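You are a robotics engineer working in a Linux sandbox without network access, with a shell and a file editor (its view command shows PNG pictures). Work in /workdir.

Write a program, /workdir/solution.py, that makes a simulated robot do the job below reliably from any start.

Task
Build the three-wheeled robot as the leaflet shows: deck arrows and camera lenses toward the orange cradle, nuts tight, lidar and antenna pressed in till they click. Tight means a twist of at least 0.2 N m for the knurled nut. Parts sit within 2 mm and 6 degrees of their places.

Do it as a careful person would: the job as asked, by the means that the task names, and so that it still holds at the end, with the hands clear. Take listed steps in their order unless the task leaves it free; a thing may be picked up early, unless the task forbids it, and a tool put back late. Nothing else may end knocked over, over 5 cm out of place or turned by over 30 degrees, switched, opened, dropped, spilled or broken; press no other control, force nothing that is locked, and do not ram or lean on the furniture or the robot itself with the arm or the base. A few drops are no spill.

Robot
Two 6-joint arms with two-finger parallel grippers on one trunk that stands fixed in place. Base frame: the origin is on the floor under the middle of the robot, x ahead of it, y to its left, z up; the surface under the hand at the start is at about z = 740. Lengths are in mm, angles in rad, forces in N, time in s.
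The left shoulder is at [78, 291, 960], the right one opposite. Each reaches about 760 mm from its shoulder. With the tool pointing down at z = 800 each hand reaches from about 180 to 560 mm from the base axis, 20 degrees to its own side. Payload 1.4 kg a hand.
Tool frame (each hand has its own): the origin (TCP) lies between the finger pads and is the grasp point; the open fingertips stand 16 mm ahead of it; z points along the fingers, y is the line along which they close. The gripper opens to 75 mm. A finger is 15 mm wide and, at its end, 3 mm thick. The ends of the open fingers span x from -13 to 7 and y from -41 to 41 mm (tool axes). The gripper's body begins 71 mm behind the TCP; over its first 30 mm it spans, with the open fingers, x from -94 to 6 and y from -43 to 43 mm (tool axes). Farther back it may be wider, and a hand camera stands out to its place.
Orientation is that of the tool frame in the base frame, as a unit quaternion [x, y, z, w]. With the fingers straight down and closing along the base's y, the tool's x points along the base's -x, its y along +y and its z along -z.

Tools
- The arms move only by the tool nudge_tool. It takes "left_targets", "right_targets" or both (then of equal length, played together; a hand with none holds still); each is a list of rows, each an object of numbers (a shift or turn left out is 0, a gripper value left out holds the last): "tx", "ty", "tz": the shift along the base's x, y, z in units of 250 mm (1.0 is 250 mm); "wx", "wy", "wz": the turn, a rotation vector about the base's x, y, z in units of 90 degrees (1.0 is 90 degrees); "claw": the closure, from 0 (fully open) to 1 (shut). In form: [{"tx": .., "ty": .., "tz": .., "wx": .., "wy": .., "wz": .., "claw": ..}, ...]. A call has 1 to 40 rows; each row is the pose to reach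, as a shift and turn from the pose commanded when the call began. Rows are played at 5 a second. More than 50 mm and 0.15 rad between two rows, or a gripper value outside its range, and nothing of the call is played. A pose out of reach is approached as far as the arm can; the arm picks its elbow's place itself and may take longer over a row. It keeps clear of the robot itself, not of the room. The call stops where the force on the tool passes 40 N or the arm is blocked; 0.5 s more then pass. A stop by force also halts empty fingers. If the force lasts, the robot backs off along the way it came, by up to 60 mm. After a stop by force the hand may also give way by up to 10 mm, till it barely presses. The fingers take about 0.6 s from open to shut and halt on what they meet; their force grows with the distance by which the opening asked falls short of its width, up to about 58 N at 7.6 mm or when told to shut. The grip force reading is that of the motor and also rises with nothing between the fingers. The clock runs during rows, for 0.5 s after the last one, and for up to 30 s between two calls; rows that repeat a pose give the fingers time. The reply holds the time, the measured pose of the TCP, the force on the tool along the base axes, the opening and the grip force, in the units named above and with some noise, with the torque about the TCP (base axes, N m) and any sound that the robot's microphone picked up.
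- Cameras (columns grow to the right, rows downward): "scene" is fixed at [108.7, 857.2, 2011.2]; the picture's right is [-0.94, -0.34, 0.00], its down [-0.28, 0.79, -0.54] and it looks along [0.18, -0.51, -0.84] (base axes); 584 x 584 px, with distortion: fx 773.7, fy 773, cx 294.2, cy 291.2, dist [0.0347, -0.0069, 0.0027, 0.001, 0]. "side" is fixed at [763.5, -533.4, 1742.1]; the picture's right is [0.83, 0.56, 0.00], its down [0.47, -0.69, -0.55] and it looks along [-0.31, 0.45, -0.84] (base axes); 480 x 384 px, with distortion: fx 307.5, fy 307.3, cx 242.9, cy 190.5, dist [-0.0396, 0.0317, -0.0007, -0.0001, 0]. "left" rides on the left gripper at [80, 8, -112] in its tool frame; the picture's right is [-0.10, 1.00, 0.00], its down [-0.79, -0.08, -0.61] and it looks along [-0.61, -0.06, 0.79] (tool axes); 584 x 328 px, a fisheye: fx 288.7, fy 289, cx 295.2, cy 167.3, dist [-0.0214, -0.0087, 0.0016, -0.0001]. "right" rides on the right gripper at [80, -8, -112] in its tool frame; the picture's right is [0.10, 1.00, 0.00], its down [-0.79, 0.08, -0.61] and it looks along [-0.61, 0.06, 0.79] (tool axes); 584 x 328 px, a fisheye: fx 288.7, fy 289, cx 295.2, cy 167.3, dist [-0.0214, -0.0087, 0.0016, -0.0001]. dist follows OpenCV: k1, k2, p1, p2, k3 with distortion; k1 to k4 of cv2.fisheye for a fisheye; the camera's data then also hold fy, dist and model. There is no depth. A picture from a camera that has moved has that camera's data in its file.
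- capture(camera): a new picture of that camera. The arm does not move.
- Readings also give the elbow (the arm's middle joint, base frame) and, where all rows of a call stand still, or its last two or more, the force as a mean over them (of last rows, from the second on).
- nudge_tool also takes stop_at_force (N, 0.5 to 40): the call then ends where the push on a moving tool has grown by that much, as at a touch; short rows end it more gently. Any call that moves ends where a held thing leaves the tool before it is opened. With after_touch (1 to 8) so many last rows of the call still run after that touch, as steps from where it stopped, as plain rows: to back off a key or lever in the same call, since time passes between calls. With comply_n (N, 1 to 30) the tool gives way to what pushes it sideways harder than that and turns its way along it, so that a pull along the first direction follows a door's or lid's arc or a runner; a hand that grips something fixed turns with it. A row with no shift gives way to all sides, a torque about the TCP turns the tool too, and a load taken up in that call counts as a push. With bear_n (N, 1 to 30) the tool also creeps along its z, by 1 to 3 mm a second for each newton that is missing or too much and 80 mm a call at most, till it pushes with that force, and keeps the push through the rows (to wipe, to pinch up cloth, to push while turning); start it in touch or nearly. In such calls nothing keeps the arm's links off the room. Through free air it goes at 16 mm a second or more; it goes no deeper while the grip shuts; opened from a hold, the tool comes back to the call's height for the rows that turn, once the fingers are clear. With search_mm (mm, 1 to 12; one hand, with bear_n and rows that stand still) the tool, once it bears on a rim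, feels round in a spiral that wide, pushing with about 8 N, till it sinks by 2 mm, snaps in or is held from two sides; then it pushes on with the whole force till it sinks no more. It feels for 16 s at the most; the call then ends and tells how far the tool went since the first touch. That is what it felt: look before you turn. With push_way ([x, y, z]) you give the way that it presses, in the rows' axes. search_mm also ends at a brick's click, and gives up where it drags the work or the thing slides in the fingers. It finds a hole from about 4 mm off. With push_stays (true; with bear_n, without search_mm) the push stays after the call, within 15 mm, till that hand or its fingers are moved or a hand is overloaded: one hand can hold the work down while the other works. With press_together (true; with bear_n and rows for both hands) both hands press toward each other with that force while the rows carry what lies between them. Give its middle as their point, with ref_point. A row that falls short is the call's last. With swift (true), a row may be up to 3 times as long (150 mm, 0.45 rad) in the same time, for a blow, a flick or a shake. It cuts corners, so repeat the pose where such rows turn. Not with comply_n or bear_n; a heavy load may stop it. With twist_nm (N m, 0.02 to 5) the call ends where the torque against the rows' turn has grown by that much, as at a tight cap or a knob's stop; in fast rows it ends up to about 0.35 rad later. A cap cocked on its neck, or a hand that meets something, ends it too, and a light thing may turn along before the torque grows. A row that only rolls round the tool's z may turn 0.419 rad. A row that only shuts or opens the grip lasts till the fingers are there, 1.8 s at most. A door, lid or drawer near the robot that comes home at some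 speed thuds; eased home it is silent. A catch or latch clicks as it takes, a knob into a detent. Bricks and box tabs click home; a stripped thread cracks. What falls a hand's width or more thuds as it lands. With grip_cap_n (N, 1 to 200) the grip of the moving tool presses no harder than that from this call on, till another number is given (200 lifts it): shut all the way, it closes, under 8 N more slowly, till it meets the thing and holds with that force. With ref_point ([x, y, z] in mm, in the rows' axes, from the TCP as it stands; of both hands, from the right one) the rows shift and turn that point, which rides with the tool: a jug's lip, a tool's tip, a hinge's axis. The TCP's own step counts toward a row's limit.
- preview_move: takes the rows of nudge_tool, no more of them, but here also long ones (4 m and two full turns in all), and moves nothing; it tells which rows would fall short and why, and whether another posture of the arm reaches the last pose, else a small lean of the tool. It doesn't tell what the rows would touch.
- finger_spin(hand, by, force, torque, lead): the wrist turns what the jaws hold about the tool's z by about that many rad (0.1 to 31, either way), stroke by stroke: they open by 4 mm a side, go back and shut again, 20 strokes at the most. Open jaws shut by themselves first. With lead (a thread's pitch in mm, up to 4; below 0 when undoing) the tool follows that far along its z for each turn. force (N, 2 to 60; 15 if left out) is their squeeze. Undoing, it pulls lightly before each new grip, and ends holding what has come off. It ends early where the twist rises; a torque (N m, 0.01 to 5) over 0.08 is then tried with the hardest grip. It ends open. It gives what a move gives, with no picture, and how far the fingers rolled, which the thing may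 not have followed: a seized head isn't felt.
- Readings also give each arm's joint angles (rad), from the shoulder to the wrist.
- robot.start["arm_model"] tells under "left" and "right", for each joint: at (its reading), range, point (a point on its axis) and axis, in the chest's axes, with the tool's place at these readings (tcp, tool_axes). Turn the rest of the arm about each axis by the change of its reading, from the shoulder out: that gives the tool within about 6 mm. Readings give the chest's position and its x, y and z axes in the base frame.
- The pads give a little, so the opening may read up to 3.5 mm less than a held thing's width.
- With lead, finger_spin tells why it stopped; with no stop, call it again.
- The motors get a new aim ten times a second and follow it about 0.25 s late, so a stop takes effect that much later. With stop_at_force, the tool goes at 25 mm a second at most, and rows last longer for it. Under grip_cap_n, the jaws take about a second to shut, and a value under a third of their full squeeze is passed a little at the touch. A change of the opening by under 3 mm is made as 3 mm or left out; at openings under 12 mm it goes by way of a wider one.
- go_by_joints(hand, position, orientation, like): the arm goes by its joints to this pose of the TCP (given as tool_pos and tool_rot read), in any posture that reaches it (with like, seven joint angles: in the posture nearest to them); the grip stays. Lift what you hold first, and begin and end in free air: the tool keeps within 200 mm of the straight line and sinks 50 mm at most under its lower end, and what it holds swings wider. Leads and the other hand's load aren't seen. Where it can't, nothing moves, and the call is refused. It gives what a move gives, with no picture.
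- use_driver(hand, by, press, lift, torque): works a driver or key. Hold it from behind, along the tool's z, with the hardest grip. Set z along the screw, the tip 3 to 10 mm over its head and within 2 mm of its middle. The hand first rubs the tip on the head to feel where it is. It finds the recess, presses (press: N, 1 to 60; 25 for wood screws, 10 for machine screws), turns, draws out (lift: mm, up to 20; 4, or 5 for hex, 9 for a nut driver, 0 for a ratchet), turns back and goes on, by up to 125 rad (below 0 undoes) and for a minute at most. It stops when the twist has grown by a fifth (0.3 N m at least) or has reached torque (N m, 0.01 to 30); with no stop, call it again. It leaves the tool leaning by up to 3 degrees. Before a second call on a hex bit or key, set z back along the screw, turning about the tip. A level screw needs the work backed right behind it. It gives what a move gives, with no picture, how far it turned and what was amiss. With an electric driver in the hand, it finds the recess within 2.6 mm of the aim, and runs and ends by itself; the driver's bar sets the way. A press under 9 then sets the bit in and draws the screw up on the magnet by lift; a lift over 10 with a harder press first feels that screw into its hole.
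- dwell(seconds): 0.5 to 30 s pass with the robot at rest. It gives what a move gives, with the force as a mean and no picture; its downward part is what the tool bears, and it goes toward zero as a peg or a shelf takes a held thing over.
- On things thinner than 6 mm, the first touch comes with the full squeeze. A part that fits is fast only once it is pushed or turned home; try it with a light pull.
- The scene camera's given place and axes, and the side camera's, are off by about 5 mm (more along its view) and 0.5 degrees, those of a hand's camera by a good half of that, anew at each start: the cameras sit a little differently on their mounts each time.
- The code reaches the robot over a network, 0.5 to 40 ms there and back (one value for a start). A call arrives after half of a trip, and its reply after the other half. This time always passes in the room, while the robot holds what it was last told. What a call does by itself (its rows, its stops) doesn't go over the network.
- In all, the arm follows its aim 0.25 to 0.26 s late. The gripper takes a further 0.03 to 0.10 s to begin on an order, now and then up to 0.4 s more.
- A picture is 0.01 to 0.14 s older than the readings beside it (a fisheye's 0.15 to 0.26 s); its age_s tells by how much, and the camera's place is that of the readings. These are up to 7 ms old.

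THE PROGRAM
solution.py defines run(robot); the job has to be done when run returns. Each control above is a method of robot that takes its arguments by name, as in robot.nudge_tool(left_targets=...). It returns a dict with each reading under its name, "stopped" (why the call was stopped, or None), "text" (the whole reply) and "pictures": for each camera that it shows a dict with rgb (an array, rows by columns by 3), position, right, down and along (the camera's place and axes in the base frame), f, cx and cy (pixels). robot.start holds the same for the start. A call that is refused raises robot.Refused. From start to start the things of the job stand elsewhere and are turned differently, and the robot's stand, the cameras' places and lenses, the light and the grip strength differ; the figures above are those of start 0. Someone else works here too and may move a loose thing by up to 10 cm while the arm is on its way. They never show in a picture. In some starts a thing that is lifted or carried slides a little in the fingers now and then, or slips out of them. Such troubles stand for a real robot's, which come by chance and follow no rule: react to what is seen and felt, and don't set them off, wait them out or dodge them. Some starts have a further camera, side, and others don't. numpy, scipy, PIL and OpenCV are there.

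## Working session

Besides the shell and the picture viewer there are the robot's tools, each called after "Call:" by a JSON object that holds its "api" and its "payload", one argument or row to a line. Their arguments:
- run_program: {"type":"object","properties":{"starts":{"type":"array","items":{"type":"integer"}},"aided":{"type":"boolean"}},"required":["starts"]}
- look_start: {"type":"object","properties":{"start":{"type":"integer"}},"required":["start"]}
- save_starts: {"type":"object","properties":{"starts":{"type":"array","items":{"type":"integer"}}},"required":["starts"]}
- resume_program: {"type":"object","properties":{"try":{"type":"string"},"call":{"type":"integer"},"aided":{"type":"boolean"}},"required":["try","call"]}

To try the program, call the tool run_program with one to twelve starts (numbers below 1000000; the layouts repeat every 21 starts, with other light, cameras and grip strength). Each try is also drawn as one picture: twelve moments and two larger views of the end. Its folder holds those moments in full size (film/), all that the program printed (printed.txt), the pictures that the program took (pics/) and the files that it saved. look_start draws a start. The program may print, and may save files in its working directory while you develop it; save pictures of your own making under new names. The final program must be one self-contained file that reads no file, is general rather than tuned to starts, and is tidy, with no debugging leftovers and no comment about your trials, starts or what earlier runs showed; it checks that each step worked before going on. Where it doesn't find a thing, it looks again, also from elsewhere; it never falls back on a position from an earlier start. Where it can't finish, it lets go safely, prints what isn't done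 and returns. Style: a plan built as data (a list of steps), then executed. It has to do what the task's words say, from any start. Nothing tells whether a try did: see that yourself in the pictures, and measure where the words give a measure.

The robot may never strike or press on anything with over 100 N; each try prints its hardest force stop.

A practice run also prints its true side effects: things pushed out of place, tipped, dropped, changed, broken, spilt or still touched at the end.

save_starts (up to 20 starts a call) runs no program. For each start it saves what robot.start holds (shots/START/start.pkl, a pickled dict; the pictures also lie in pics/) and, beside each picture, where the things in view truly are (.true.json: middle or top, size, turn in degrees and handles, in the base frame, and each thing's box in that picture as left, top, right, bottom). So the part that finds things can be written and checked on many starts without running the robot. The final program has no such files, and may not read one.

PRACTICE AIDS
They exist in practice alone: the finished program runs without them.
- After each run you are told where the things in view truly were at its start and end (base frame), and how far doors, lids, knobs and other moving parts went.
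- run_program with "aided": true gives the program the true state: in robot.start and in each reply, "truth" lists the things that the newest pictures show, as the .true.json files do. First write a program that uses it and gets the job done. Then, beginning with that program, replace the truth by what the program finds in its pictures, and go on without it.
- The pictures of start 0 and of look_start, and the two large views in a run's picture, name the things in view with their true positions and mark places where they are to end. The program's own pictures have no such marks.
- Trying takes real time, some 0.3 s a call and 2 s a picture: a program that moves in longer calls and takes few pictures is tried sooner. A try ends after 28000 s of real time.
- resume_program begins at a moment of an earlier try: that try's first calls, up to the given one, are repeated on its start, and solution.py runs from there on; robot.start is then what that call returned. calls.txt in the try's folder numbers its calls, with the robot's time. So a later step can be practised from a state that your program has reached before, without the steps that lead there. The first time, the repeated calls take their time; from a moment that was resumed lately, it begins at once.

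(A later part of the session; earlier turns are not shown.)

View /workdir/tmp/a.png

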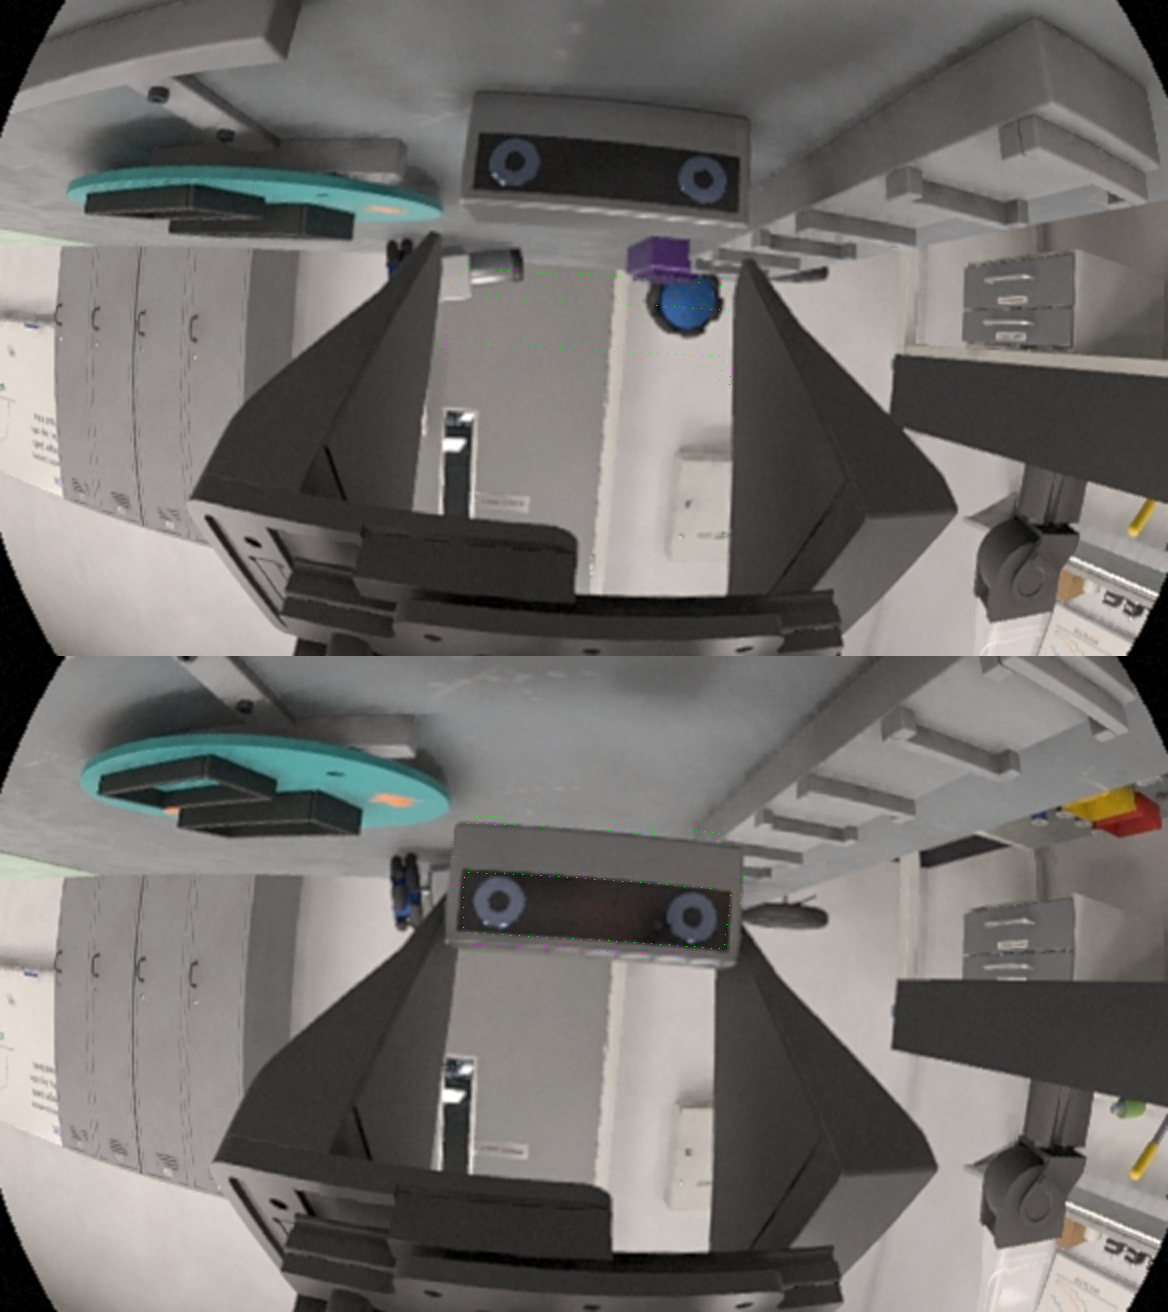

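```bash
cd /workdir && for s in 1 4 6 7 8 12 14 15 18 19; do echo "== $s"; grep -a "DROP\|inspected \|TRUTH\|DONE\|FAILED\|face " runs/051_start$s/notes.txt | grep -av checkpoint | cut -c1-150 | awk '{printf "%s%s", $0, ($0 ~ /inspected/ ? " " : "\n")}' | sed 's/  */ /g; s/\.00//g' | cut -c1-200 | head -$([ $s = 4 ] && echo 24 || echo 60) | grep -av "DONE\|DROP"; done
```

```text
== 1
[63 255s] face -1 -0.16 0.75 [-154.82 -11.38 135.76]
[92 301s] inspected stereo [ 0. -0.01 1. ] [-0. -0. 1.] [92 301s] TRUTH [ 475.97 -343.68 737.66] (((466 -347 754) 78 180))
[95 305s] face -1 -0.92 -0.73 [-153.28 -8.41 144.27]
[128 347s] inspected stereo [ 0.05 -0.03 1. ] [-1. -0.02 0.01] [128 347s] TRUTH [ 396.98 -452.57 748.37] (((379 -468 752) 153 90))
[161 396s] inspected stereo [0.01 0.01 1. ] [0.01 0.01 1. ] [161 396s] TRUTH [ 397.21 -510.3 738.08] (((386 -513 754) 150 0))
[164 400s] face 1 1.02 0.67 [138.68 37.58 147.97]
[287 605s] inspected stereo [-0. 0.02 1. ] [-0.01 0.01 1. ] [287 605s] TRUTH [ 444.37 -405.53 737.53] (((434 -408 754) 165 0))
[404 793s] inspected stereo [-0.01 0. 1. ] [-0. 0.01 1. ] [404 793s] TRUTH [ 443.39 -396.17 738.38] (((433 -399 754) 179 0))
[535 1011s] inspected stereo [0. 0.01 1. ] [-0. -0. 1.] [535 1011s] TRUTH [ 444.29 -405.83 738.42] (((434 -409 754) 164 0))
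[538 1015s] face -1 0.98 -0.73 [-163.25 -13.89 152.91]
[672 1232s] inspected stereo [-0. 0.01 1. ] [-0.01 0.01 1. ] [672 1232s] TRUTH [ 448.75 -389. 738.24] (((439 -391 754) 164 0))
[790 1427s] FAILED the stereo camera could not be fitted
[833 1487s] inspected nut [ 0.08 -0.07 0.99] [-0.1 0.07 0.99] [833 1487s] TRUTH [468.64 292.99 740.9 ] (((461 288 750) 129 38) ((430 -307 748) 172 0))
[953 1658s] inspected drive [0.2 0.01 0.98] [0.2 0.01 0.98] [953 1658s] TRUTH [360.34 75.17 762.22] (((398 478 761) -109 12) ((331 258 761) 105 12) ((354 69 761) 111 11))
[959 1665s] inspected drive [0.21 0.01 0.98] [0.2 0.02 0.98] [959 1665s] TRUTH [336.34 265.85 762.33] (((398 478 761) -109 12) ((331 258 761) 105 12) ((354 69 761) 111 11))
[965 1672s] inspected drive [ 0.19 -0.03 0.98] [ 0.19 -0.02 0.98] [965 1672s] TRUTH [401.86 477.16 762.29] (((398 478 761) -109 12) ((331 258 761) 105 12) ((354 69 761) 111 11))
[992 1707s] inspected drive [ 0.2 -0.2 0.96] [ 0.19 -0.21 0.96] [992 1707s] TRUTH [487.69 377.97 761.96] (((398 478 761) -109 12) ((331 258 761) 105 12) ((483 378 761) -106 17))
[1048 1781s] inspected computer [-0.02 -0. 1. ] [ 0.03 -0. 1. ] [1048 1781s] TRUTH [727.54 411.08 741.83] (((724 411 751) -70 0))
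[1078 1815s] inspected computer [ 1. -0. -0.03] [ 1. -0. -0.03] [1078 1815s] TRUTH [317.31 -23.58 755.98] (((309 -36 757) 12 90))
[1111 1858s] inspected computer [-0.01 -0. 1. ] [-0.01 -0. 1. ] [1111 1858s] TRUTH [378.08 108.45 740.23] (((370 106 751) 89 0))
[1571 2553s] FAILED the antenna could not be fitted
[1601 2590s] inspected nut [ 0.01 -0.23 0.97] [ 0.08 -0.4 0.91] [1601 2590s] TRUTH [513.85 186.96 741.21] (((502 185 750) -19 38) ((590 30 873) 138 0))
[1656 2673s] inspected lidar [0.03 0. 1. ] [0.02 0. 1. ] [1656 2673s] TRUTH [ 772.46 -395.66 741.97] None
== 4
[68 280s] inspected drive [ 0.2 -0.26 0.95] [ 0.2 -0.27 0.94] [68 280s] TRUTH [275.87 73.41 762.1 ] (((363 390 761) 154 12) ((292 208 767) 175 11) ((271 70 761) 101 20))
[74 289s] inspected drive [-0.01 0.16 0.99] [-0.02 0.19 0.98] [74 289s] TRUTH [291.86 205.93 766.79] (((363 390 761) 154 12) ((292 208 767) 175 11) ((271 70 761) 101 20))
[80 297s] inspected drive [ 0.2 -0.04 0.98] [ 0.2 -0.03 0.98] [80 297s] TRUTH [363.83 391.19 762.43] (((363 390 761) 154 12) ((292 208 767) 175 11) ((271 70 761) 101 20))
[110 340s] inspected drive [ 0.2 -0.98 0.08] [ 0.2 -0.98 0.09] [110 340s] TRUTH [377.49 513.4 764.56] (((363 390 761) 154 12) ((292 208 767) 175 11) ((377 515 761) 175 96))
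[195 465s] inspected nut [-0.03 0.04 1. ] [-0.06 -0.06 -1. ] [195 465s] TRUTH [ 461.56 -216.2 761.59] (((455 -215 750) 55 38) ((406 -467 748) 37 0))
[210 523s] inspected nut [-0.05 0.08 1. ] [-0.05 0.08 1. ] [210 523s] TRUTH [ 461.96 -216.37 741.28] (((455 -215 750) 55 38) ((406 -467 748) 37 0))
[323 674s] face 1 -0.11 -0.75 [161.38 8.47 142.49]
[352 718s] inspected stereo [-1. 0. -0.03] [-1. 0.01 -0.04] [352 718s] TRUTH [ 374.11 -245.21 751.27] (((382 -249 752) -111 90))
[386 764s] inspected stereo [0. 0.01 1. ] [-0.01 -0.01 1. ] [386 764s] TRUTH [ 393.11 -524.06 738.72] None
[389 768s] face -1 -0.14 0.81 [-172.41 -7.64 125.67]
[520 959s] inspected nut [-0.14 0.01 0.99] [-0.99 -0.01 0.11] [520 959s] TRUTH [ 472.31 -213.5 742.1 ] (((458 -208 750) 47 39) ((541 -70 873) 87 0))
[570 1023s] inspected nut [ 0.01 -0.07 1. ] [-1. 0.07 0.01] [570 1023s] TRUTH [ 466.72 -221.11 753.18] (((458 -208 750) 47 39) ((541 -70 873) 87 0))
[585 1044s] inspected nut [-0.04 0.03 1. ] [-1. -0.03 0.01] [585 1044s] TRUTH [ 455.46 -217.03 754.26] (((458 -208 750) 47 39) ((541 -70 873) 87 0))
[635 1104s] inspected nut [-0.06 -0.18 0.98] [ 0.98 0.19 -0.07] [635 1104s] TRUTH [ 458.13 -199.11 753.67] (((458 -208 750) 47 39) ((541 -70 873) 87 0))
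[650 1126s] inspected nut [-0.06 0.03 1. ] [-1. -0.03 0.03] [650 1126s] TRUTH [ 461.31 -220.03 752.27] (((458 -208 750) 47 39) ((541 -70 873) 87 0))
[665 1145s] inspected nut [-0.07 0.06 1. ] [-0.07 0.06 1. ] [665 1145s] TRUTH [ 465.28 -208.41 741.2 ] (((458 -208 750) 47 39) ((541 -70 873) 87 0))
[751 1264s] inspected nut [ 0.01 -0.09 1. ] [ 0.01 -0.09 1. ] [751 1264s] TRUTH [ 462.97 -209.07 737.01] (((458 -208 750) 47 39) ((541 -70 873) 87 0))
[802 1323s] inspected nut [ 0.24 -0.21 0.95] [ 0.21 -0.19 0.96] [802 1323s] TRUTH [ 461.76 -210.42 741.6 ] (((458 -208 750) 47 39) ((541 -70 873) 86 0))
== 6
[67 285s] inspected drive [ 0.2 -0.25 0.95] [ 0.2 -0.24 0.95] [67 285s] TRUTH [418.58 460.97 762.08] (((426 464 761) 174 18) ((341 305 771) 180 0) ((341 220 771) 180 0))
[94 323s] inspected drive [0.21 0.98 0.07] [0.2 0.98 0.07] [94 323s] TRUTH [585.9 418.64 762.78] (((426 464 761) 174 18) ((341 305 771) 180 0) ((586 419 761) 93 86))
[134 392s] face 1 0.85 0.72 [154.13 -3.58 147.84]
[161 428s] inspected stereo [0.04 0.01 1. ] [-1. -0.01 -0.02] [161 428s] TRUTH [ 319.46 -426.57 750.08] (((328 -435 752) -159 90))
[187 460s] inspected stereo [-1. -0. 0.] [-1. -0.01 -0.01] [187 460s] TRUTH [ 321.16 -441.27 750.84] (((330 -450 752) -156 90))
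[220 507s] inspected stereo [-1. 0.01 -0. ] [ 0. -0. 1.] [220 507s] TRUTH [ 373.07 -383.81 739.71] (((376 -379 754) -180 180))
[223 511s] face -1 -0.13 0.66 [-141.9 -16.96 160.59]
[347 734s] inspected stereo [0. 0.03 1. ] [0. 0. 1.] [347 734s] TRUTH [ 415.8 -450.54 738.77] (((419 -446 754) -30 180))
[350 737s] face 1 -0.12 -0.70 [145.77 0.64 147.02]
[481 961s] inspected nut [-0.03 -0.02 1. ] [-0.01 -0.01 1. ] [481 961s] TRUTH [ 383.87 -150.72 740.14] (((387 -146 748) -110 0) ((420 -265 748) 159 0))
[512 1001s] inspected nut [0.13 0.03 0.99] [0.38 0.02 0.92] [512 1001s] TRUTH [ 418.51 -185.35 741.4 ] (((420 -183 750) -33 38) ((420 -265 748) 159 0))
[775 1365s] inspected battery [-0.03 0. 1. ] [ 0. -0. 1.] [775 1365s] TRUTH [370.63 161.52 739.79] (((372 166 755) -138 0))
[884 1513s] inspected computer [0.01 0.02 1. ] [-0.01 -0. -1. ] [884 1513s] TRUTH [431.06 154.18 761.14] None
[916 1557s] inspected computer [ 0.04 -0.01 1. ] [-0.02 0.01 -1. ] [916 1557s] TRUTH [405.22 394.82 761.45] (((406 399 751) -150 180))
[948 1600s] inspected computer [0. 0.01 1. ] [ 0.02 -0. -1. ] [948 1600s] TRUTH [327.69 510.21 761.79] (((329 513 751) 0 180))
[980 1635s] inspected computer [0. 0.01 1. ] [-0.01 0.01 -1. ] [980 1635s] TRUTH [371.52 543.48 761.09] (((373 547 751) 30 180))
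[1009 1665s] inspected computer [0.03 0. 1. ] [-0.03 0.01 -1. ] [1009 1665s] TRUTH [329.44 492.43 761.14] (((331 496 751) 39 180))
[1041 1706s] inspected computer [ 0.06 -0. 1. ] [-0.02 0. -1. ] [1041 1706s] TRUTH [374.53 543.53 761.19] None
[1073 1740s] inspected computer [-0.02 -0. 1. ] [-0.03 0.01 -1. ] [1073 1740s] TRUTH [335.49 514.3 761.05] (((337 518 751) -150 180))
[1105 1778s] inspected computer [ 0.01 -0.02 1. ] [ 0. 0. -1.] [1105 1778s] TRUTH [404.56 150.49 761.93] None
[1137 1820s] inspected computer [0.01 0.01 1. ] [-0. 0. -1.] [1137 1820s] TRUTH [367.03 552.19 762.12] (((368 555 751) -150 180))
[1170 1862s] inspected computer [-0.02 0.01 1. ] [-0.01 0. -1. ] [1170 1862s] TRUTH [366.5 545.1 761.34] (((368 548 751) -150 180))
[1203 1906s] inspected computer [ 0.02 -0. 1. ] [-0.02 0. -1. ] [1203 1906s] TRUTH [380.34 543.33 760.79] None
[1236 1948s] inspected computer [ 0.06 -0. 1. ] [-0.03 0.01 -1. ] [1236 1948s] TRUTH [307.43 562.13 761.39] None
[1268 1990s] inspected computer [0. 0. 1.] [ 0. 0. -1.] [1268 1990s] TRUTH [369.84 549.16 761.86] (((371 553 751) -145 180))
[1300 2032s] inspected computer [0.05 0. 1. ] [-0.01 0. -1. ] [1300 2032s] TRUTH [365.63 554.23 761.54] (((367 558 751) -150 180))
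[1326 2063s] inspected computer [ 0.02 -0.01 -1. ] [-0. 0. -1.] [1326 2063s] TRUTH [323.54 556.02 760.88] None
[1358 2106s] inspected computer [0. 0. 1.] [-0.02 0. -1. ] [1358 2106s] TRUTH [382.47 537.41 762.4 ] (((383 541 751) 30 180))
[1390 2146s] inspected computer [-0.02 -0.02 1. ] [-0.02 0.01 -1. ] [1390 2146s] TRUTH [366.46 544.93 761.29] (((368 548 751) 30 180))
[1422 2193s] inspected computer [-0.03 -0.01 1. ] [-0.01 0.01 -1. ] [1422 2193s] TRUTH [334. 582.68 761.43] None
[1454 2237s] inspected computer [0.01 0.01 1. ] [-0. 0. -1.] [1454 2237s] TRUTH [374.05 541.33 761.46] (((376 544 751) 31 180))
[1486 2279s] inspected computer [0.04 0. 1. ] [-0.02 0. -1. ] [1486 2279s] TRUTH [416.19 539.96 760.94] None
[1519 2321s] inspected computer [-0.02 -0.01 1. ] [ 0. 0. -1.] [1519 2321s] TRUTH [402.93 390.72 761.69] (((404 395 751) 30 180))
[1551 2366s] inspected computer [-0.03 0.01 1. ] [-0.01 0. -1. ] [1551 2366s] TRUTH [371.83 546.94 761.56] (((373 550 751) -150 180))
[1584 2410s] inspected computer [ 0.03 -0. 1. ] [-0.01 0. -1. ] [1584 2410s] TRUTH [323.82 556.92 761.96] (((325 562 751) -150 180))
[1617 2452s] inspected computer [0. 0. 1.] [-0.03 0. -1. ] [1617 2452s] TRUTH [360.31 564.04 761.42] None
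[1649 2491s] inspected computer [ 0.01 -0. -1. ] [-0.02 0. -1. ] [1649 2491s] TRUTH [374.55 543.92 761.42] (((376 548 751) -150 180))
[1681 2533s] inspected computer [-0.01 0.01 1. ] [-0. 0. -1.] [1681 2533s] TRUTH [372.72 540.65 761.72] (((375 544 751) -150 180))
[1713 2574s] inspected computer [0.01 0. 1. ] [-0. 0.01 -1. ] [1713 2574s] TRUTH [400.02 151.55 761.73] (((401 156 751) 150 180))
[1748 2621s] inspected computer [ 0.02 -0.01 1. ] [-0.01 0. -1. ] [1748 2621s] TRUTH [360.8 -77.95 761.42] None
[1780 2665s] inspected computer [-0. -0. 1.] [-0.02 0.01 -1. ] [1780 2665s] TRUTH [362.39 -70.22 761.12] (((365 -66 751) -150 180))
== 7
[67 298s] inspected drive [0.2 0.02 0.98] [ 0.19 -0. 0.98] [67 298s] TRUTH [544.37 369.79 760.2 ] (((535 377 761) -18 11) ((391 155 771) 180 0) ((391 70 771) 180 0))
[99 342s] inspected drive [ 0.2 0.98 -0.07] [ 0.2 -0.98 0.08] [99 342s] TRUTH [502.05 132.03 761.35] (((535 377 761) -18 11) ((390 156 771) 180 0) ((500 133 761) 104 94))
[131 395s] inspected drive [ 0.19 -0.2 0.96] [ 0.19 -0.2 0.96] [131 395s] TRUTH [381.46 401.86 760.54] (((535 377 761) -18 11) ((390 156 771) 180 0) ((378 412 761) -91 164))
[305 640s] face 1 -0.12 -0.74 [157.01 -8.44 143.18]
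[404 776s] inspected stereo [-1. -0.01 0.02] [-1. -0. -0.03] [404 776s] TRUTH [481.11 316.93 750.95] (((487 316 752) 56 90))
[492 895s] inspected stereo [-1. -0. -0.03] [-1. 0. -0.03] [492 895s] TRUTH [480.65 317.66 750.57] (((487 316 752) 56 90))
[594 1033s] inspected stereo [-0.01 -0.01 1. ] [ 0. -0.01 1. ] [594 1033s] TRUTH [463.35 120.25 739.22] (((460 126 754) 1 0))
[597 1037s] face -1 -0.15 0.72 [-158.48 -7.22 153.21]
[626 1075s] FAILED the stereo camera could not be fitted
[740 1262s] inspected computer [ 0.01 -0.01 1. ] [-0. -0. -1.] [740 1262s] TRUTH [464.62 368.66 761.69] None
[826 1368s] inspected computer [ 0. -0. -1.] [ 0. -0. -1.] [826 1368s] TRUTH [464.02 368.69 760.61] None
[953 1534s] inspected computer [-0.02 -0.01 1. ] [ 0. -0.01 1. ] [953 1534s] TRUTH [468.8 103.68 739.82] (((466 110 751) -1 0))
[1096 1746s] inspected lidar [-0.4 0.17 0.9 ] [ 0.4 -0.18 0.9 ] [1096 1746s] TRUTH [451.32 227.1 744.97] None
[1296 2034s] FAILED the antenna could not be fitted
[1371 2131s] inspected nut [-0.01 0. 1. ] [ 0. -0.01 1. ] [1371 2131s] TRUTH [ 439.59 -540.74 740.3 ] (((592 -120 873) 145 0) ((439 -535 748) -120 0))
[1398 2166s] inspected nut [-0.21 0.02 0.98] [ 0.37 -0.01 0.93] [1398 2166s] TRUTH [ 455.19 -427.46 742.97] (((592 -120 873) 145 0) ((454 -422 750) 138 38))
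[1465 2268s] inspected battery [ 1. 0.01 -0. ] [-1. 0. -0.] [1465 2268s] TRUTH [365.66 -50.66 757.65] (((364 -60 758) 5 90))
[1480 2290s] inspected battery [-1. -0. -0.01] [-1. 0.01 0. ] [1480 2290s] TRUTH [365.63 -50.19 757.64] (((364 -60 758) 5 90))
[1514 2334s] inspected battery [-0. 0. 1.] [-0. -0. 1.] [1514 2334s] TRUTH [ 371.05 -197.8 740.23] (((369 -193 755) -151 0))
[1529 2353s] inspected battery [-0. -0. 1.] [-0.01 0. 1. ] [1529 2353s] TRUTH [ 370.53 -197.9 740.59] (((369 -193 755) -151 0))
[1638 2498s] inspected battery [ 0.01 -0. 1. ] [0.01 0. 1. ] [1638 2498s] TRUTH [369.29 -16.74 740.12] (((366 -12 755) -90 0))
[1705 2599s] inspected drive [ 0.2 -0.28 0.94] [ 0.19 -0.27 0.94] [1705 2599s] TRUTH [546.76 374.56 760.97] (((537 383 761) -14 20) ((454 -119 785) 180 0) ((379 413 761) -91 163))
[1735 2640s] inspected drive [ 0.19 -0.97 -0.14] [0.2 0.97 0.15] [1735 2640s] TRUTH [ 427.68 -260.28 762.47] (((420 -255 761) -2 81) ((454 -119 785) 180 0) ((379 413 761) -91 163
[1750 2662s] inspected drive [0.2 0.97 0.15] [0.2 0.97 0.15] [1750 2662s] TRUTH [ 427.53 -260.2 762.65] (((420 -255 761) -2 81) ((454 -119 785) 180 0) ((379 413 761) -91 163
[1768 2684s] inspected drive [0.2 0.97 0.15] [0.19 0.97 0.15] [1768 2684s] TRUTH [ 426.81 -259.88 762.86] (((420 -255 761) -2 81) ((454 -119 785) 180 0) ((379 413 761) -91 163
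== 8
[92 275s] inspected nut [-0. 0. -1.] [ 0. -0.02 -1. ] [92 275s] TRUTH [362.22 37.88 756.69] (((359 -212 748) 160 0) ((670 -409 748) 48 0))
[112 353s] inspected nut [ 0.01 -0.01 -1. ] [ 0.01 -0. -1. ] [112 353s] TRUTH [362.34 38.38 756.75] (((359 -212 748) 160 0) ((670 -409 748) 48 0))
[144 412s] inspected nut [ 0. -0.01 -1. ] [ 0. -0.01 -1. ] [144 412s] TRUTH [307.74 598.43 756.91] (((359 -212 748) 160 0) ((670 -409 748) 48 0))
[187 478s] inspected drive [0.2 0.02 0.98] [0.2 0.02 0.98] [187 478s] TRUTH [284.66 183.99 762.59] (((502 519 761) 10 14) ((502 445 761) 4 20) ((286 175 761) 83 11))
[193 487s] inspected drive [ 0.2 -0.28 0.94] [ 0.2 -0.28 0.94] [193 487s] TRUTH [506.48 448.37 762.15] (((502 519 761) 10 14) ((502 445 761) 4 20) ((286 175 761) 83 11))
[199 497s] inspected drive [0.19 0.14 0.97] [0.2 0.14 0.97] [199 497s] TRUTH [504.42 525.12 762.04] (((502 519 761) 10 14) ((502 445 761) 4 20) ((286 175 761) 83 11))
[226 537s] inspected drive [ 0.2 -0.21 0.96] [ 0.21 -0.2 0.96] [226 537s] TRUTH [635.92 399.24 762.39] (((502 519 761) 10 14) ((502 445 761) 4 20) ((640 389 761) 105 17))
[289 634s] face 1 0.71 0.65 [144.83 -2.96 167.3 ]
[316 672s] inspected stereo [-0.01 0.01 1. ] [-0.01 -0. 1. ] [316 672s] TRUTH [327.67 -72.95 739.43] None
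[328 689s] face -1 -0.13 0.62 [-145.2 -5.97 181.95]
[496 974s] inspected stereo [-0.02 -0.01 1. ] [ 0. -0. 1.] [496 974s] TRUTH [ 400.94 -508.09 739.12] (((402 -512 754) -46 180))
[499 977s] face 1 -0.14 -0.73 [169.61 -6.81 159.59]
[636 1201s] inspected stereo [-0.01 -0.02 1. ] [ 0.01 -0.01 1. ] [636 1201s] TRUTH [ 423.05 -466.23 739.33] (((425 -471 754) -31 180))
[639 1205s] face 1 -0.14 -0.74 [158.01 -14.64 144.27]
[762 1398s] inspected stereo [ 0. -0. 1.] [-0.01 0.01 1. ] [762 1398s] TRUTH [ 415.49 -486.53 738.76] None
[882 1599s] FAILED the stereo camera could not be fitted
[927 1657s] inspected drive [ 0.21 -0.24 0.95] [ 0.2 -0.24 0.95] [927 1657s] TRUTH [516.29 406.51 762.55] (((502 519 761) 10 14) ((402 30 785) -179 0) ((518 397 761) 74 161))
[942 1675s] inspected drive [ 0.2 -0.24 0.95] [ 0.2 -0.24 0.95] [942 1675s] TRUTH [516.42 407.6 762.29] (((502 519 761) 10 14) ((402 30 785) -179 0) ((518 397 761) 74 161))
[1030 1792s] inspected nut [-0.12 -0.17 0.98] [0.19 0.37 0.91] [1030 1792s] TRUTH [518.52 354.38 741.62] (((541 31 873) -124 0) ((670 -409 748) 48 0))
[1108 1936s] inspected lidar [-0.34 -0.3 0.89] [-0.33 -0.29 0.9 ] [1108 1936s] TRUTH [334.45 -5.71 744.77] None
[1241 2178s] inspected lidar [ 0.01 -0.01 1. ] [-0. -0.03 1. ] [1241 2178s] TRUTH [299.97 14.28 740.88] None
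[1265 2220s] inspected lidar [-0. -0.03 1. ] [0.01 0.02 1. ] [1265 2220s] TRUTH [299.45 17. 741.21] None
[1412 2485s] inspected lidar [-0. -0.04 1. ] [-0.01 -0.01 1. ] [1412 2485s] TRUTH [286.68 26.45 741.13] None
== 12
[64 288s] face -1 0.92 -0.77 [-162.61 -12.09 136.27]
[91 325s] inspected stereo [0.01 0.16 0.99] [1. 0. 0.02] [91 325s] TRUTH [ 490.82 -128.57 751.38] (((490 -115 752) -38 90))
[146 413s] inspected stereo [-0.01 0. 1. ] [ 0. -0.01 1. ] [146 413s] TRUTH [ 384.65 -524.86 738.51] (((376 -523 754) -61 0))
[149 416s] face 1 0.94 0.65 [135.22 8.86 159.05]
[201 500s] inspected stereo [-0.03 0.01 1. ] [-0.02 0.01 1. ] [201 500s] TRUTH [ 399.41 -508.99 738.86] (((392 -506 754) 135 0))
[376 766s] inspected drive [ 0.19 -0.03 0.98] [ 0.2 -0.04 0.98] [376 766s] TRUTH [212.63 142.1 762.32] (((241 390 771) 180 0) ((282 250 761) 93 12) ((203 150 761) -86 12))
[382 774s] inspected drive [ 0.2 -0.02 0.98] [ 0.19 -0.03 0.98] [382 774s] TRUTH [291.21 252.74 762.2 ] (((241 390 771) 180 0) ((282 250 761) 93 12) ((203 150 761) -86 12))
[480 918s] inspected drive [ 0.2 -0.01 0.98] [ 0.21 -0.01 0.98] [480 918s] TRUTH [504.49 -60.02 761.82] (((241 390 771) 180 0) ((282 250 761) 93 12) ((501 -60 761) 156 11))
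[604 1075s] inspected computer [ 1. -0.01 -0.02] [-1. 0.01 -0.01] [604 1075s] TRUTH [455.84 467.01 755.45] (((456 469 757) -83 90))
[717 1239s] inspected computer [ 0.64 -0.01 0.77] [-0.66 -0. 0.75] [717 1239s] TRUTH [474.83 320.14 747.71] (((465 330 758) 168 37))
[732 1257s] inspected computer [-0.66 0. 0.76] [-0.61 -0. 0.79] [732 1257s] TRUTH [474. 320.91 748.51] (((465 330 758) 168 37))
[804 1356s] inspected drive [ 0.21 -0.12 0.97] [ 0.2 -0.12 0.97] [804 1356s] TRUTH [436.91 451.35 762.05] (((431 452 761) 156 13) ((303 31 785) -179 0) ((351 558 761) 137 16))
[1148 1809s] inspected battery [-0. 0. -1.] [ 0.01 0. -1. ] [1148 1809s] TRUTH [485.53 396.15 769.03] (((475 399 755) -68 180))
[1308 2028s] inspected battery [ 0. -0. 1.] [-0. -0. 1.] [1308 2028s] TRUTH [442.1 436.19 739.23] (((432 439 755) -179 0))
[1329 2057s] inspected battery [-0. 0. 1.] [-0. -0. 1.] [1329 2057s] TRUTH [442.21 435.49 739.12] (((432 439 755) -179 0))
[1476 2299s] inspected battery [ 0.01 -0. 1. ] [0.01 0.01 1. ] [1476 2299s] TRUTH [243.14 114.48 739.63] (((234 117 755) -165 0))
[1620 2540s] inspected battery [ 0. -0.01 1. ] [-0. 0. 1.] [1620 2540s] TRUTH [240. 121.38 739.95] (((231 124 755) -165 0))
== 14
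[65 293s] face 1 0.90 0.64 [154.02 9.24 186.35]
[94 335s] inspected stereo [-1. -0.02 -0.05] [-1. -0.01 -0. ] [94 335s] TRUTH [257.33 -10.65 752. ] (((246 -14 752) -65 90))
[156 442s] inspected stereo [-0.02 -0.01 1. ] [ 0.01 -0.01 1. ] [156 442s] TRUTH [259.27 7.13 740.34] (((261 13 754) -30 0))
[159 445s] face -1 -0.12 0.72 [-164.24 -1.21 158.41]
[292 682s] inspected stereo [ 0. -0. 1.] [ 0. -0.01 1. ] [292 682s] TRUTH [245.27 53.31 739.74] (((246 57 754) -135 0))
[295 687s] face -1 0.91 -0.52 [-111.09 -1.93 180.13]
[348 781s] inspected stereo [ 0.02 -0.02 1. ] [-0.01 0.01 1. ] [348 781s] TRUTH [ 346.23 -577.11 738.57] (((347 -574 754) 120 0))
[571 1181s] inspected nut [0.02 1. 0.01] [-0.01 -1. 0.01] [571 1181s] TRUTH [618.49 361.52 751.35] (((572 -485 748) 84 0) ((589 -510 748) -173 0))
[577 1193s] inspected nut [-0.01 -0.05 1. ] [-0.01 -0.01 1. ] [577 1193s] TRUTH [ 592.24 -510.96 739.95] (((572 -485 748) 84 0) ((589 -510 748) -173 0))
[593 1224s] inspected nut [-0.02 0. 1. ] [-0.01 -0.01 1. ] [593 1224s] TRUTH [ 570.41 -489.06 740.14] (((572 -485 748) 84 0) ((589 -510 748) -173 0))
[634 1303s] inspected drive [ 0.2 -0.2 0.96] [ 0.2 -0.2 0.96] [634 1303s] TRUTH [234.34 366.7 762.55] (((234 364 761) 76 17) ((471 480 761) 135 11) ((291 170 771) 180 0))
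[640 1314s] inspected drive [ 0.2 -0.02 0.98] [ 0.2 -0. 0.98] [640 1314s] TRUTH [465.85 482.52 762.04] (((234 364 761) 76 17) ((471 480 761) 135 11) ((291 170 771) 180 0))
[668 1373s] inspected drive [ 0.2 -0.19 0.96] [ 0.19 -0.18 0.96] [668 1373s] TRUTH [559.38 64.47 760.78] (((234 364 761) 76 17) ((471 480 761) 135 11) ((558 63 761) 62 16))
[734 1501s] inspected computer [0.01 0. 1. ] [-0. 0. 1.] [734 1501s] TRUTH [390.8 407.39 740.31] (((392 409 751) 104 0))
[806 1647s] inspected drive [0.2 0.97 0.15] [0.2 0.97 0.15] [806 1647s] TRUTH [413.29 365.42 762.31] (((410 367 761) 11 81) ((471 480 761) 135 11) ((353 -18 785) 178 0))
[839 1711s] inspected drive [0.19 0.2 0.96] [0.2 0.2 0.96] [839 1711s] TRUTH [ 334.19 -147.59 761.59] (((329 -148 761) 31 16) ((471 480 761) 135 11) ((353 -19 785) 179 0))
[944 1930s] inspected lidar [ 0.01 0.01 -1. ] [ 0. -0.01 -1. ] [944 1930s] TRUTH [ 362.55 -218.17 783.97] None
[1015 2092s] inspected lidar [ 0.02 1. -0.03] [-0.02 -1. -0.03] [1015 2092s] TRUTH [397. 451.62 766.4 ] None
[1075 2221s] inspected nut [-0.01 -0. 1. ] [ 0. -0.01 1. ] [1075 2221s] TRUTH [ 589.49 -513.69 739.5 ] (((491 -22 873) -173 0) ((589 -510 748) -173 0))
[1105 2286s] inspected nut [-0.04 0.03 1. ] [ 0.06 -0.06 1. ] [1105 2286s] TRUTH [228.19 -20.13 741.78] (((491 -22 873) -173 0) ((230 -15 750) 71 38))
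[1192 2458s] inspected nut [0.01 0.02 1. ] [0.03 0.02 1. ] [1192 2458s] TRUTH [228.44 -18.98 740.53] (((491 -22 873) -173 0) ((230 -15 750) 71 38))
[1244 2560s] inspected nut [ 0.06 -0.03 1. ] [-0.04 -0.02 1. ] [1244 2560s] TRUTH [228. -18.36 741.55] (((491 -22 873) -173 0) ((230 -15 750) 71 38))
== 15
[238 593s] inspected drive [0.19 0.02 0.98] [0.2 0.03 0.98] [238 593s] TRUTH [447.84 253.83 760.39] (((391 440 771) 180 0) ((402 582 761) -62 11) ((447 259 761) -41 12))
[337 781s] inspected drive [ 0.2 -0.32 0.93] [ 0.19 -0.32 0.93] [337 781s] TRUTH [ 445.31 -135.59 762.57] (((391 440 771) 180 0) ((402 582 761) -62 11) ((454 -129 761) -128 22))
[401 885s] inspected drive [0.2 0.24 0.95] [0.2 0.23 0.95] [401 885s] TRUTH [ 437.01 -135.64 762.23] (((391 440 771) 180 0) ((402 582 761) -62 11) ((445 -131 761) -132 18))
[472 1036s] face 1 0.84 0.79 [168.37 -14.12 129.5 ]
[500 1080s] inspected stereo [0. 0.01 1. ] [0.01 0.03 1. ] [500 1080s] TRUTH [ 356.21 -436.54 740.5 ] (((362 -435 754) -137 0))
[503 1084s] face 1 0.84 0.74 [165.79 2.6 152.24]
[637 1331s] inspected computer [ 0. -0.01 1. ] [-0.01 -0. 1. ] [637 1331s] TRUTH [ 418.27 -158.18 740.79] (((424 -157 751) -66 0))
[698 1438s] inspected battery [-0.01 -0.01 1. ] [0.01 0.01 1. ] [698 1438s] TRUTH [597.86 538.77 740.27] (((601 540 755) 73 0))
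[727 1492s] inspected battery [ 0. -1. -0.] [0. 1. 0.] [727 1492s] TRUTH [425.02 181.84 775.12] (((428 169 776) -92 90))
[856 1726s] inspected battery [-0.01 -0.01 1. ] [ 0.01 -0.01 1. ] [856 1726s] TRUTH [348.85 15.54 740.43] (((354 18 755) -89 0))
== 18
[91 345s] inspected nut [ 0.1 -0.02 0.99] [ 0.1 -0.02 0.99] [91 345s] TRUTH [402.69 -7.75 740.49] (((353 -523 748) -143 0) ((695 -334 748) 7 0))
[114 389s] inspected nut [ 0.11 -0.04 0.99] [ 0.11 -0.04 0.99] [114 389s] TRUTH [402.52 -7.42 740.54] (((353 -523 748) -143 0) ((695 -334 748) 7 0))
[279 616s] inspected nut [-0.02 -0.03 1. ] [ 0.01 -0.01 1. ] [279 616s] TRUTH [ 764.46 -379.2 738.4 ] (((353 -523 748) -143 0) ((764 -382 748) 6 0))
[364 732s] inspected nut [ 0. -0.07 1. ] [-0.02 0. 1. ] [364 732s] TRUTH [ 353.75 -520.58 740.39] (((353 -523 748) -143 0) ((764 -382 748) 6 0))
[399 785s] face 1 -0.12 -0.69 [142.84 -17.73 150.18]
[497 925s] inspected stereo [-1. -0. -0.01] [-1. 0. -0.03] [497 925s] TRUTH [ 359.35 -204.62 751.61] (((367 -198 752) -50 90))
[623 1096s] inspected stereo [-0.02 0.01 1. ] [0. 0. 1.] [623 1096s] TRUTH [ 337.14 -587.24 738.07] (((336 -590 754) -60 180))
[626 1099s] face -1 -0.12 0.72 [-154.25 15.84 148.18]
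[753 1301s] inspected drive [0.2 0.2 0.96] [0.2 0.21 0.96] [753 1301s] TRUTH [319.35 368.31 762.84] (((322 367 761) -174 17) ((341 205 771) 180 0) ((341 120 771) 180 0))
[851 1423s] inspected drive [ 0.2 -0.98 0.03] [ 0.2 -0.98 0.03] [851 1423s] TRUTH [ 655.38 -132.75 761.08] (((322 367 761) -174 17) ((341 205 771) 180 0) ((657 -139 761) 127 92)
[956 1568s] inspected drive [ 0.19 -0.19 0.96] [ 0.19 -0.19 0.96] [956 1568s] TRUTH [ 339.54 -142.29 761.96] (((322 367 761) -174 17) ((341 205 771) 180 0) ((333 -142 761) -30 164
[1091 1746s] inspected drive [0.2 0.28 0.94] [0.2 0.28 0.94] [1091 1746s] TRUTH [421.21 59.57 762.47] (((322 367 761) -174 17) ((415 54 761) 48 20) ((403 -72 785) -180 180))
[1231 1998s] inspected lidar [-0.39 -0.14 0.91] [0.4 0.15 0.9 ] [1231 1998s] TRUTH [ 291.12 -104.46 744.67] None
[1293 2101s] inspected computer [-0. -0.01 1. ] [0.02 0. 1. ] [1293 2101s] TRUTH [719.59 283.69 740.17] (((714 279 751) 149 0))
[1327 2143s] inspected computer [ 0.02 -0.01 1. ] [ 0. 0.01 -1. ] [1327 2143s] TRUTH [399.8 96.71 761.71] (((397 96 751) 137 180))
[1360 2191s] inspected computer [ 0.08 -0. 1. ] [-0. 0. -1.] [1360 2191s] TRUTH [311.76 -9.82 761.68] None
[1394 2238s] inspected computer [ 0.01 -0.01 -1. ] [ 0. 0.01 -1. ] [1394 2238s] TRUTH [315.51 29.79 761.7 ] (((313 28 751) 151 180))
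[1427 2289s] inspected computer [ 0.08 -0.02 1. ] [-0. -0. -1.] [1427 2289s] TRUTH [298.86 -7.9 761.85] (((296 -10 751) -30 180))
[1459 2334s] inspected computer [ 0.01 -0.02 1. ] [ 0.01 0.01 -1. ] [1459 2334s] TRUTH [ 377.76 -539. 760.94] None
[1495 2388s] inspected computer [-0.02 0.01 1. ] [ 0.01 0.01 -1. ] [1495 2388s] TRUTH [ 354.51 -560.08 761.07] None
[1528 2431s] inspected computer [-0.03 0.01 1. ] [ 0.01 0.01 -1. ] [1528 2431s] TRUTH [ 348.4 -572.77 761.24] (((346 -575 751) -60 180))
[1560 2475s] inspected computer [ 0.02 -0. 1. ] [ 0. 0.01 -1. ] [1560 2475s] TRUTH [ 403.09 -509.14 761.09] (((402 -511 751) 150 180))
[1593 2516s] inspected computer [ 0.03 -0.01 1. ] [ 0.01 0.01 -1. ] [1593 2516s] TRUTH [ 397.74 -515.62 760.64] None
[1626 2557s] inspected computer [ 0.01 -0.01 -1. ] [ 0. 0.01 -1. ] [1626 2557s] TRUTH [ 377.86 -539.2 760.56] None
[1660 2609s] inspected computer [0.02 0.02 1. ] [ 0.02 -0. -1. ] [1660 2609s] TRUTH [333.56 -16.49 761.62] (((331 -18 751) -150 180))
[1696 2654s] inspected computer [-0.02 -0. 1. ] [-0.02 0. -1. ] [1696 2654s] TRUTH [415.19 488.6 762.32] (((410 487 751) -150 180))
[1730 2700s] inspected computer [-0.02 0. 1. ] [ 0.01 -0.01 -1. ] [1730 2700s] TRUTH [299.57 -29.92 761.66] (((298 -32 751) -30 180))
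== 19
[63 280s] face 1 0.94 0.76 [159.29 -7.38 134.91]
[90 317s] inspected stereo [-0.01 -0.01 1. ] [-0.01 0. 1. ] [90 317s] TRUTH [ 362.17 -482.36 736.59] None
[93 321s] face -1 -0.94 -0.74 [-157.49 12.97 144.41]
[120 356s] inspected stereo [-0. 0.01 1. ] [ 0.01 -0.01 1. ] [120 356s] TRUTH [ 363.72 -482.55 738.01] (((370 -482 754) 106 180))
[123 360s] face 1 -1.03 0.72 [153.96 -9.26 147.63]
[155 404s] inspected stereo [1. 0.01 0.02] [1. 0.01 0. ] [155 404s] TRUTH [ 445.48 -423.19 750.08] (((444 -433 752) 152 90))
[182 438s] inspected stereo [ 1. 0. -0.03] [-1. 0.01 -0.02] [182 438s] TRUTH [ 429.62 -441.6 750.02] (((444 -428 752) 138 90))
[214 479s] inspected stereo [ 0.02 -0.01 1. ] [-0. -0.01 1. ] [214 479s] TRUTH [ 439.89 -432.64 738.4 ] (((445 -430 754) 151 180))
[217 482s] face 1 -0.82 0.73 [167.61 -23.36 155.28]
[249 527s] inspected stereo [1. 0. 0.02] [-1. -0.01 0.01] [249 527s] TRUTH [ 434.97 -449.47 749.68] (((432 -458 752) 145 90))
[281 573s] inspected stereo [ 0.02 -0. 1. ] [ 0. -0. 1.] [281 573s] TRUTH [ 461.25 -480.8 737.56] (((468 -478 754) -29 0))
[284 577s] face 1 0.84 0.63 [134.92 -5.72 166.66]
[351 676s] inspected nut [-0.01 0. -1. ] [ 0.02 -0.03 -1. ] [351 676s] TRUTH [351.3 416.95 756.6 ] (((350 -249 748) -177 0) ((358 420 748) -166 180))
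[395 749s] inspected drive [0.2 0.18 0.96] [0.2 0.19 0.96] [395 749s] TRUTH [285. 491.56 762.35] (((296 493 761) 148 16) ((291 355 771) 180 0) ((291 270 771) 180 0))
[424 797s] inspected drive [ 0.19 -0.19 0.96] [ 0.19 -0.19 0.96] [424 797s] TRUTH [ 307.04 -272.94 761.44] (((296 493 761) 148 16) ((291 355 771) 180 0) ((308 -272 761) 26 16))
[486 891s] inspected lidar [ 0.02 -0.01 1. ] [ 0.02 -0. 1. ] [486 891s] TRUTH [ 420.69 -429.98 739.93] None
[584 1072s] inspected nut [-0.01 0.02 1. ] [-0.01 0.03 -1. ] [584 1072s] TRUTH [282.77 127.23 756.06] (((491 79 873) -153 0) ((288 130 748) -164 180))
[619 1145s] inspected nut [-0.02 0. 1. ] [ 0.02 0.01 -1. ] [619 1145s] TRUTH [249.49 28.82 755.88] None
[653 1208s] inspected nut [-0.02 -0.02 -1. ] [ 0. -0.03 -1. ] [653 1208s] TRUTH [273.49 26.25 757. ] (((491 79 873) -153 0) ((279 29 748) -87 180))
[686 1275s] inspected nut [ 0.02 0.01 -1. ] [ 0.01 -0.01 -1. ] [686 1275s] TRUTH [ 422.21 -468.27 755.43] (((491 79 873) -153 0) ((428 -466 748) -74 180))
[746 1349s] inspected drive [0.2 0.97 0.1 ] [0.2 0.97 0.1 ] [746 1349s] TRUTH [ 364.39 -260.19 761.73] (((296 493 761) 148 16) ((352 79 785) 180 0) ((364 -257 761) -7 84))
[779 1396s] inspected drive [0.19 0.04 0.98] [0.2 0.19 0.96] [779 1396s] TRUTH [ 359.67 -417.77 761.28] (((296 493 761) 148 16) ((352 79 785) 180 0) ((363 -410 761) -57 16))
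[794 1413s] inspected drive [0.2 0.2 0.96] [0.19 0.19 0.96] [794 1413s] TRUTH [ 359.86 -417.42 760.9 ] (((296 493 761) 148 16) ((352 79 785) 180 0) ((363 -410 761) -57 16))
[866 1521s] inspected battery [ 0.01 -0. 1. ] [-0.01 -0. 1. ] [866 1521s] TRUTH [360.52 -59.85 739.38] (((366 -58 755) -36 0))
[1011 1730s] inspected battery [0. 0.01 1. ] [0.01 0.01 1. ] [1011 1730s] TRUTH [372.97 548.49 739.86] (((378 551 755) 90 0))
[1148 1943s] inspected battery [0. 0.01 1. ] [-0.01 -0.02 1. ] [1148 1943s] TRUTH [387.55 531.68 739.78] (((393 533 755) 90 0))
[1285 2172s] inspected battery [ 0.01 -0. 1. ] [ 0. -0.02 1. ] [1285 2172s] TRUTH [249.02 4.36 738.27] (((255 10 755) -90 0))
[1426 2407s] inspected battery [-0.01 0. 1. ] [0.01 0.01 1. ] [1426 2407s] TRUTH [393.32 522.38 740.03] (((398 525 755) 90 0))
[1534 2580s] FAILED the battery could not be fitted
```

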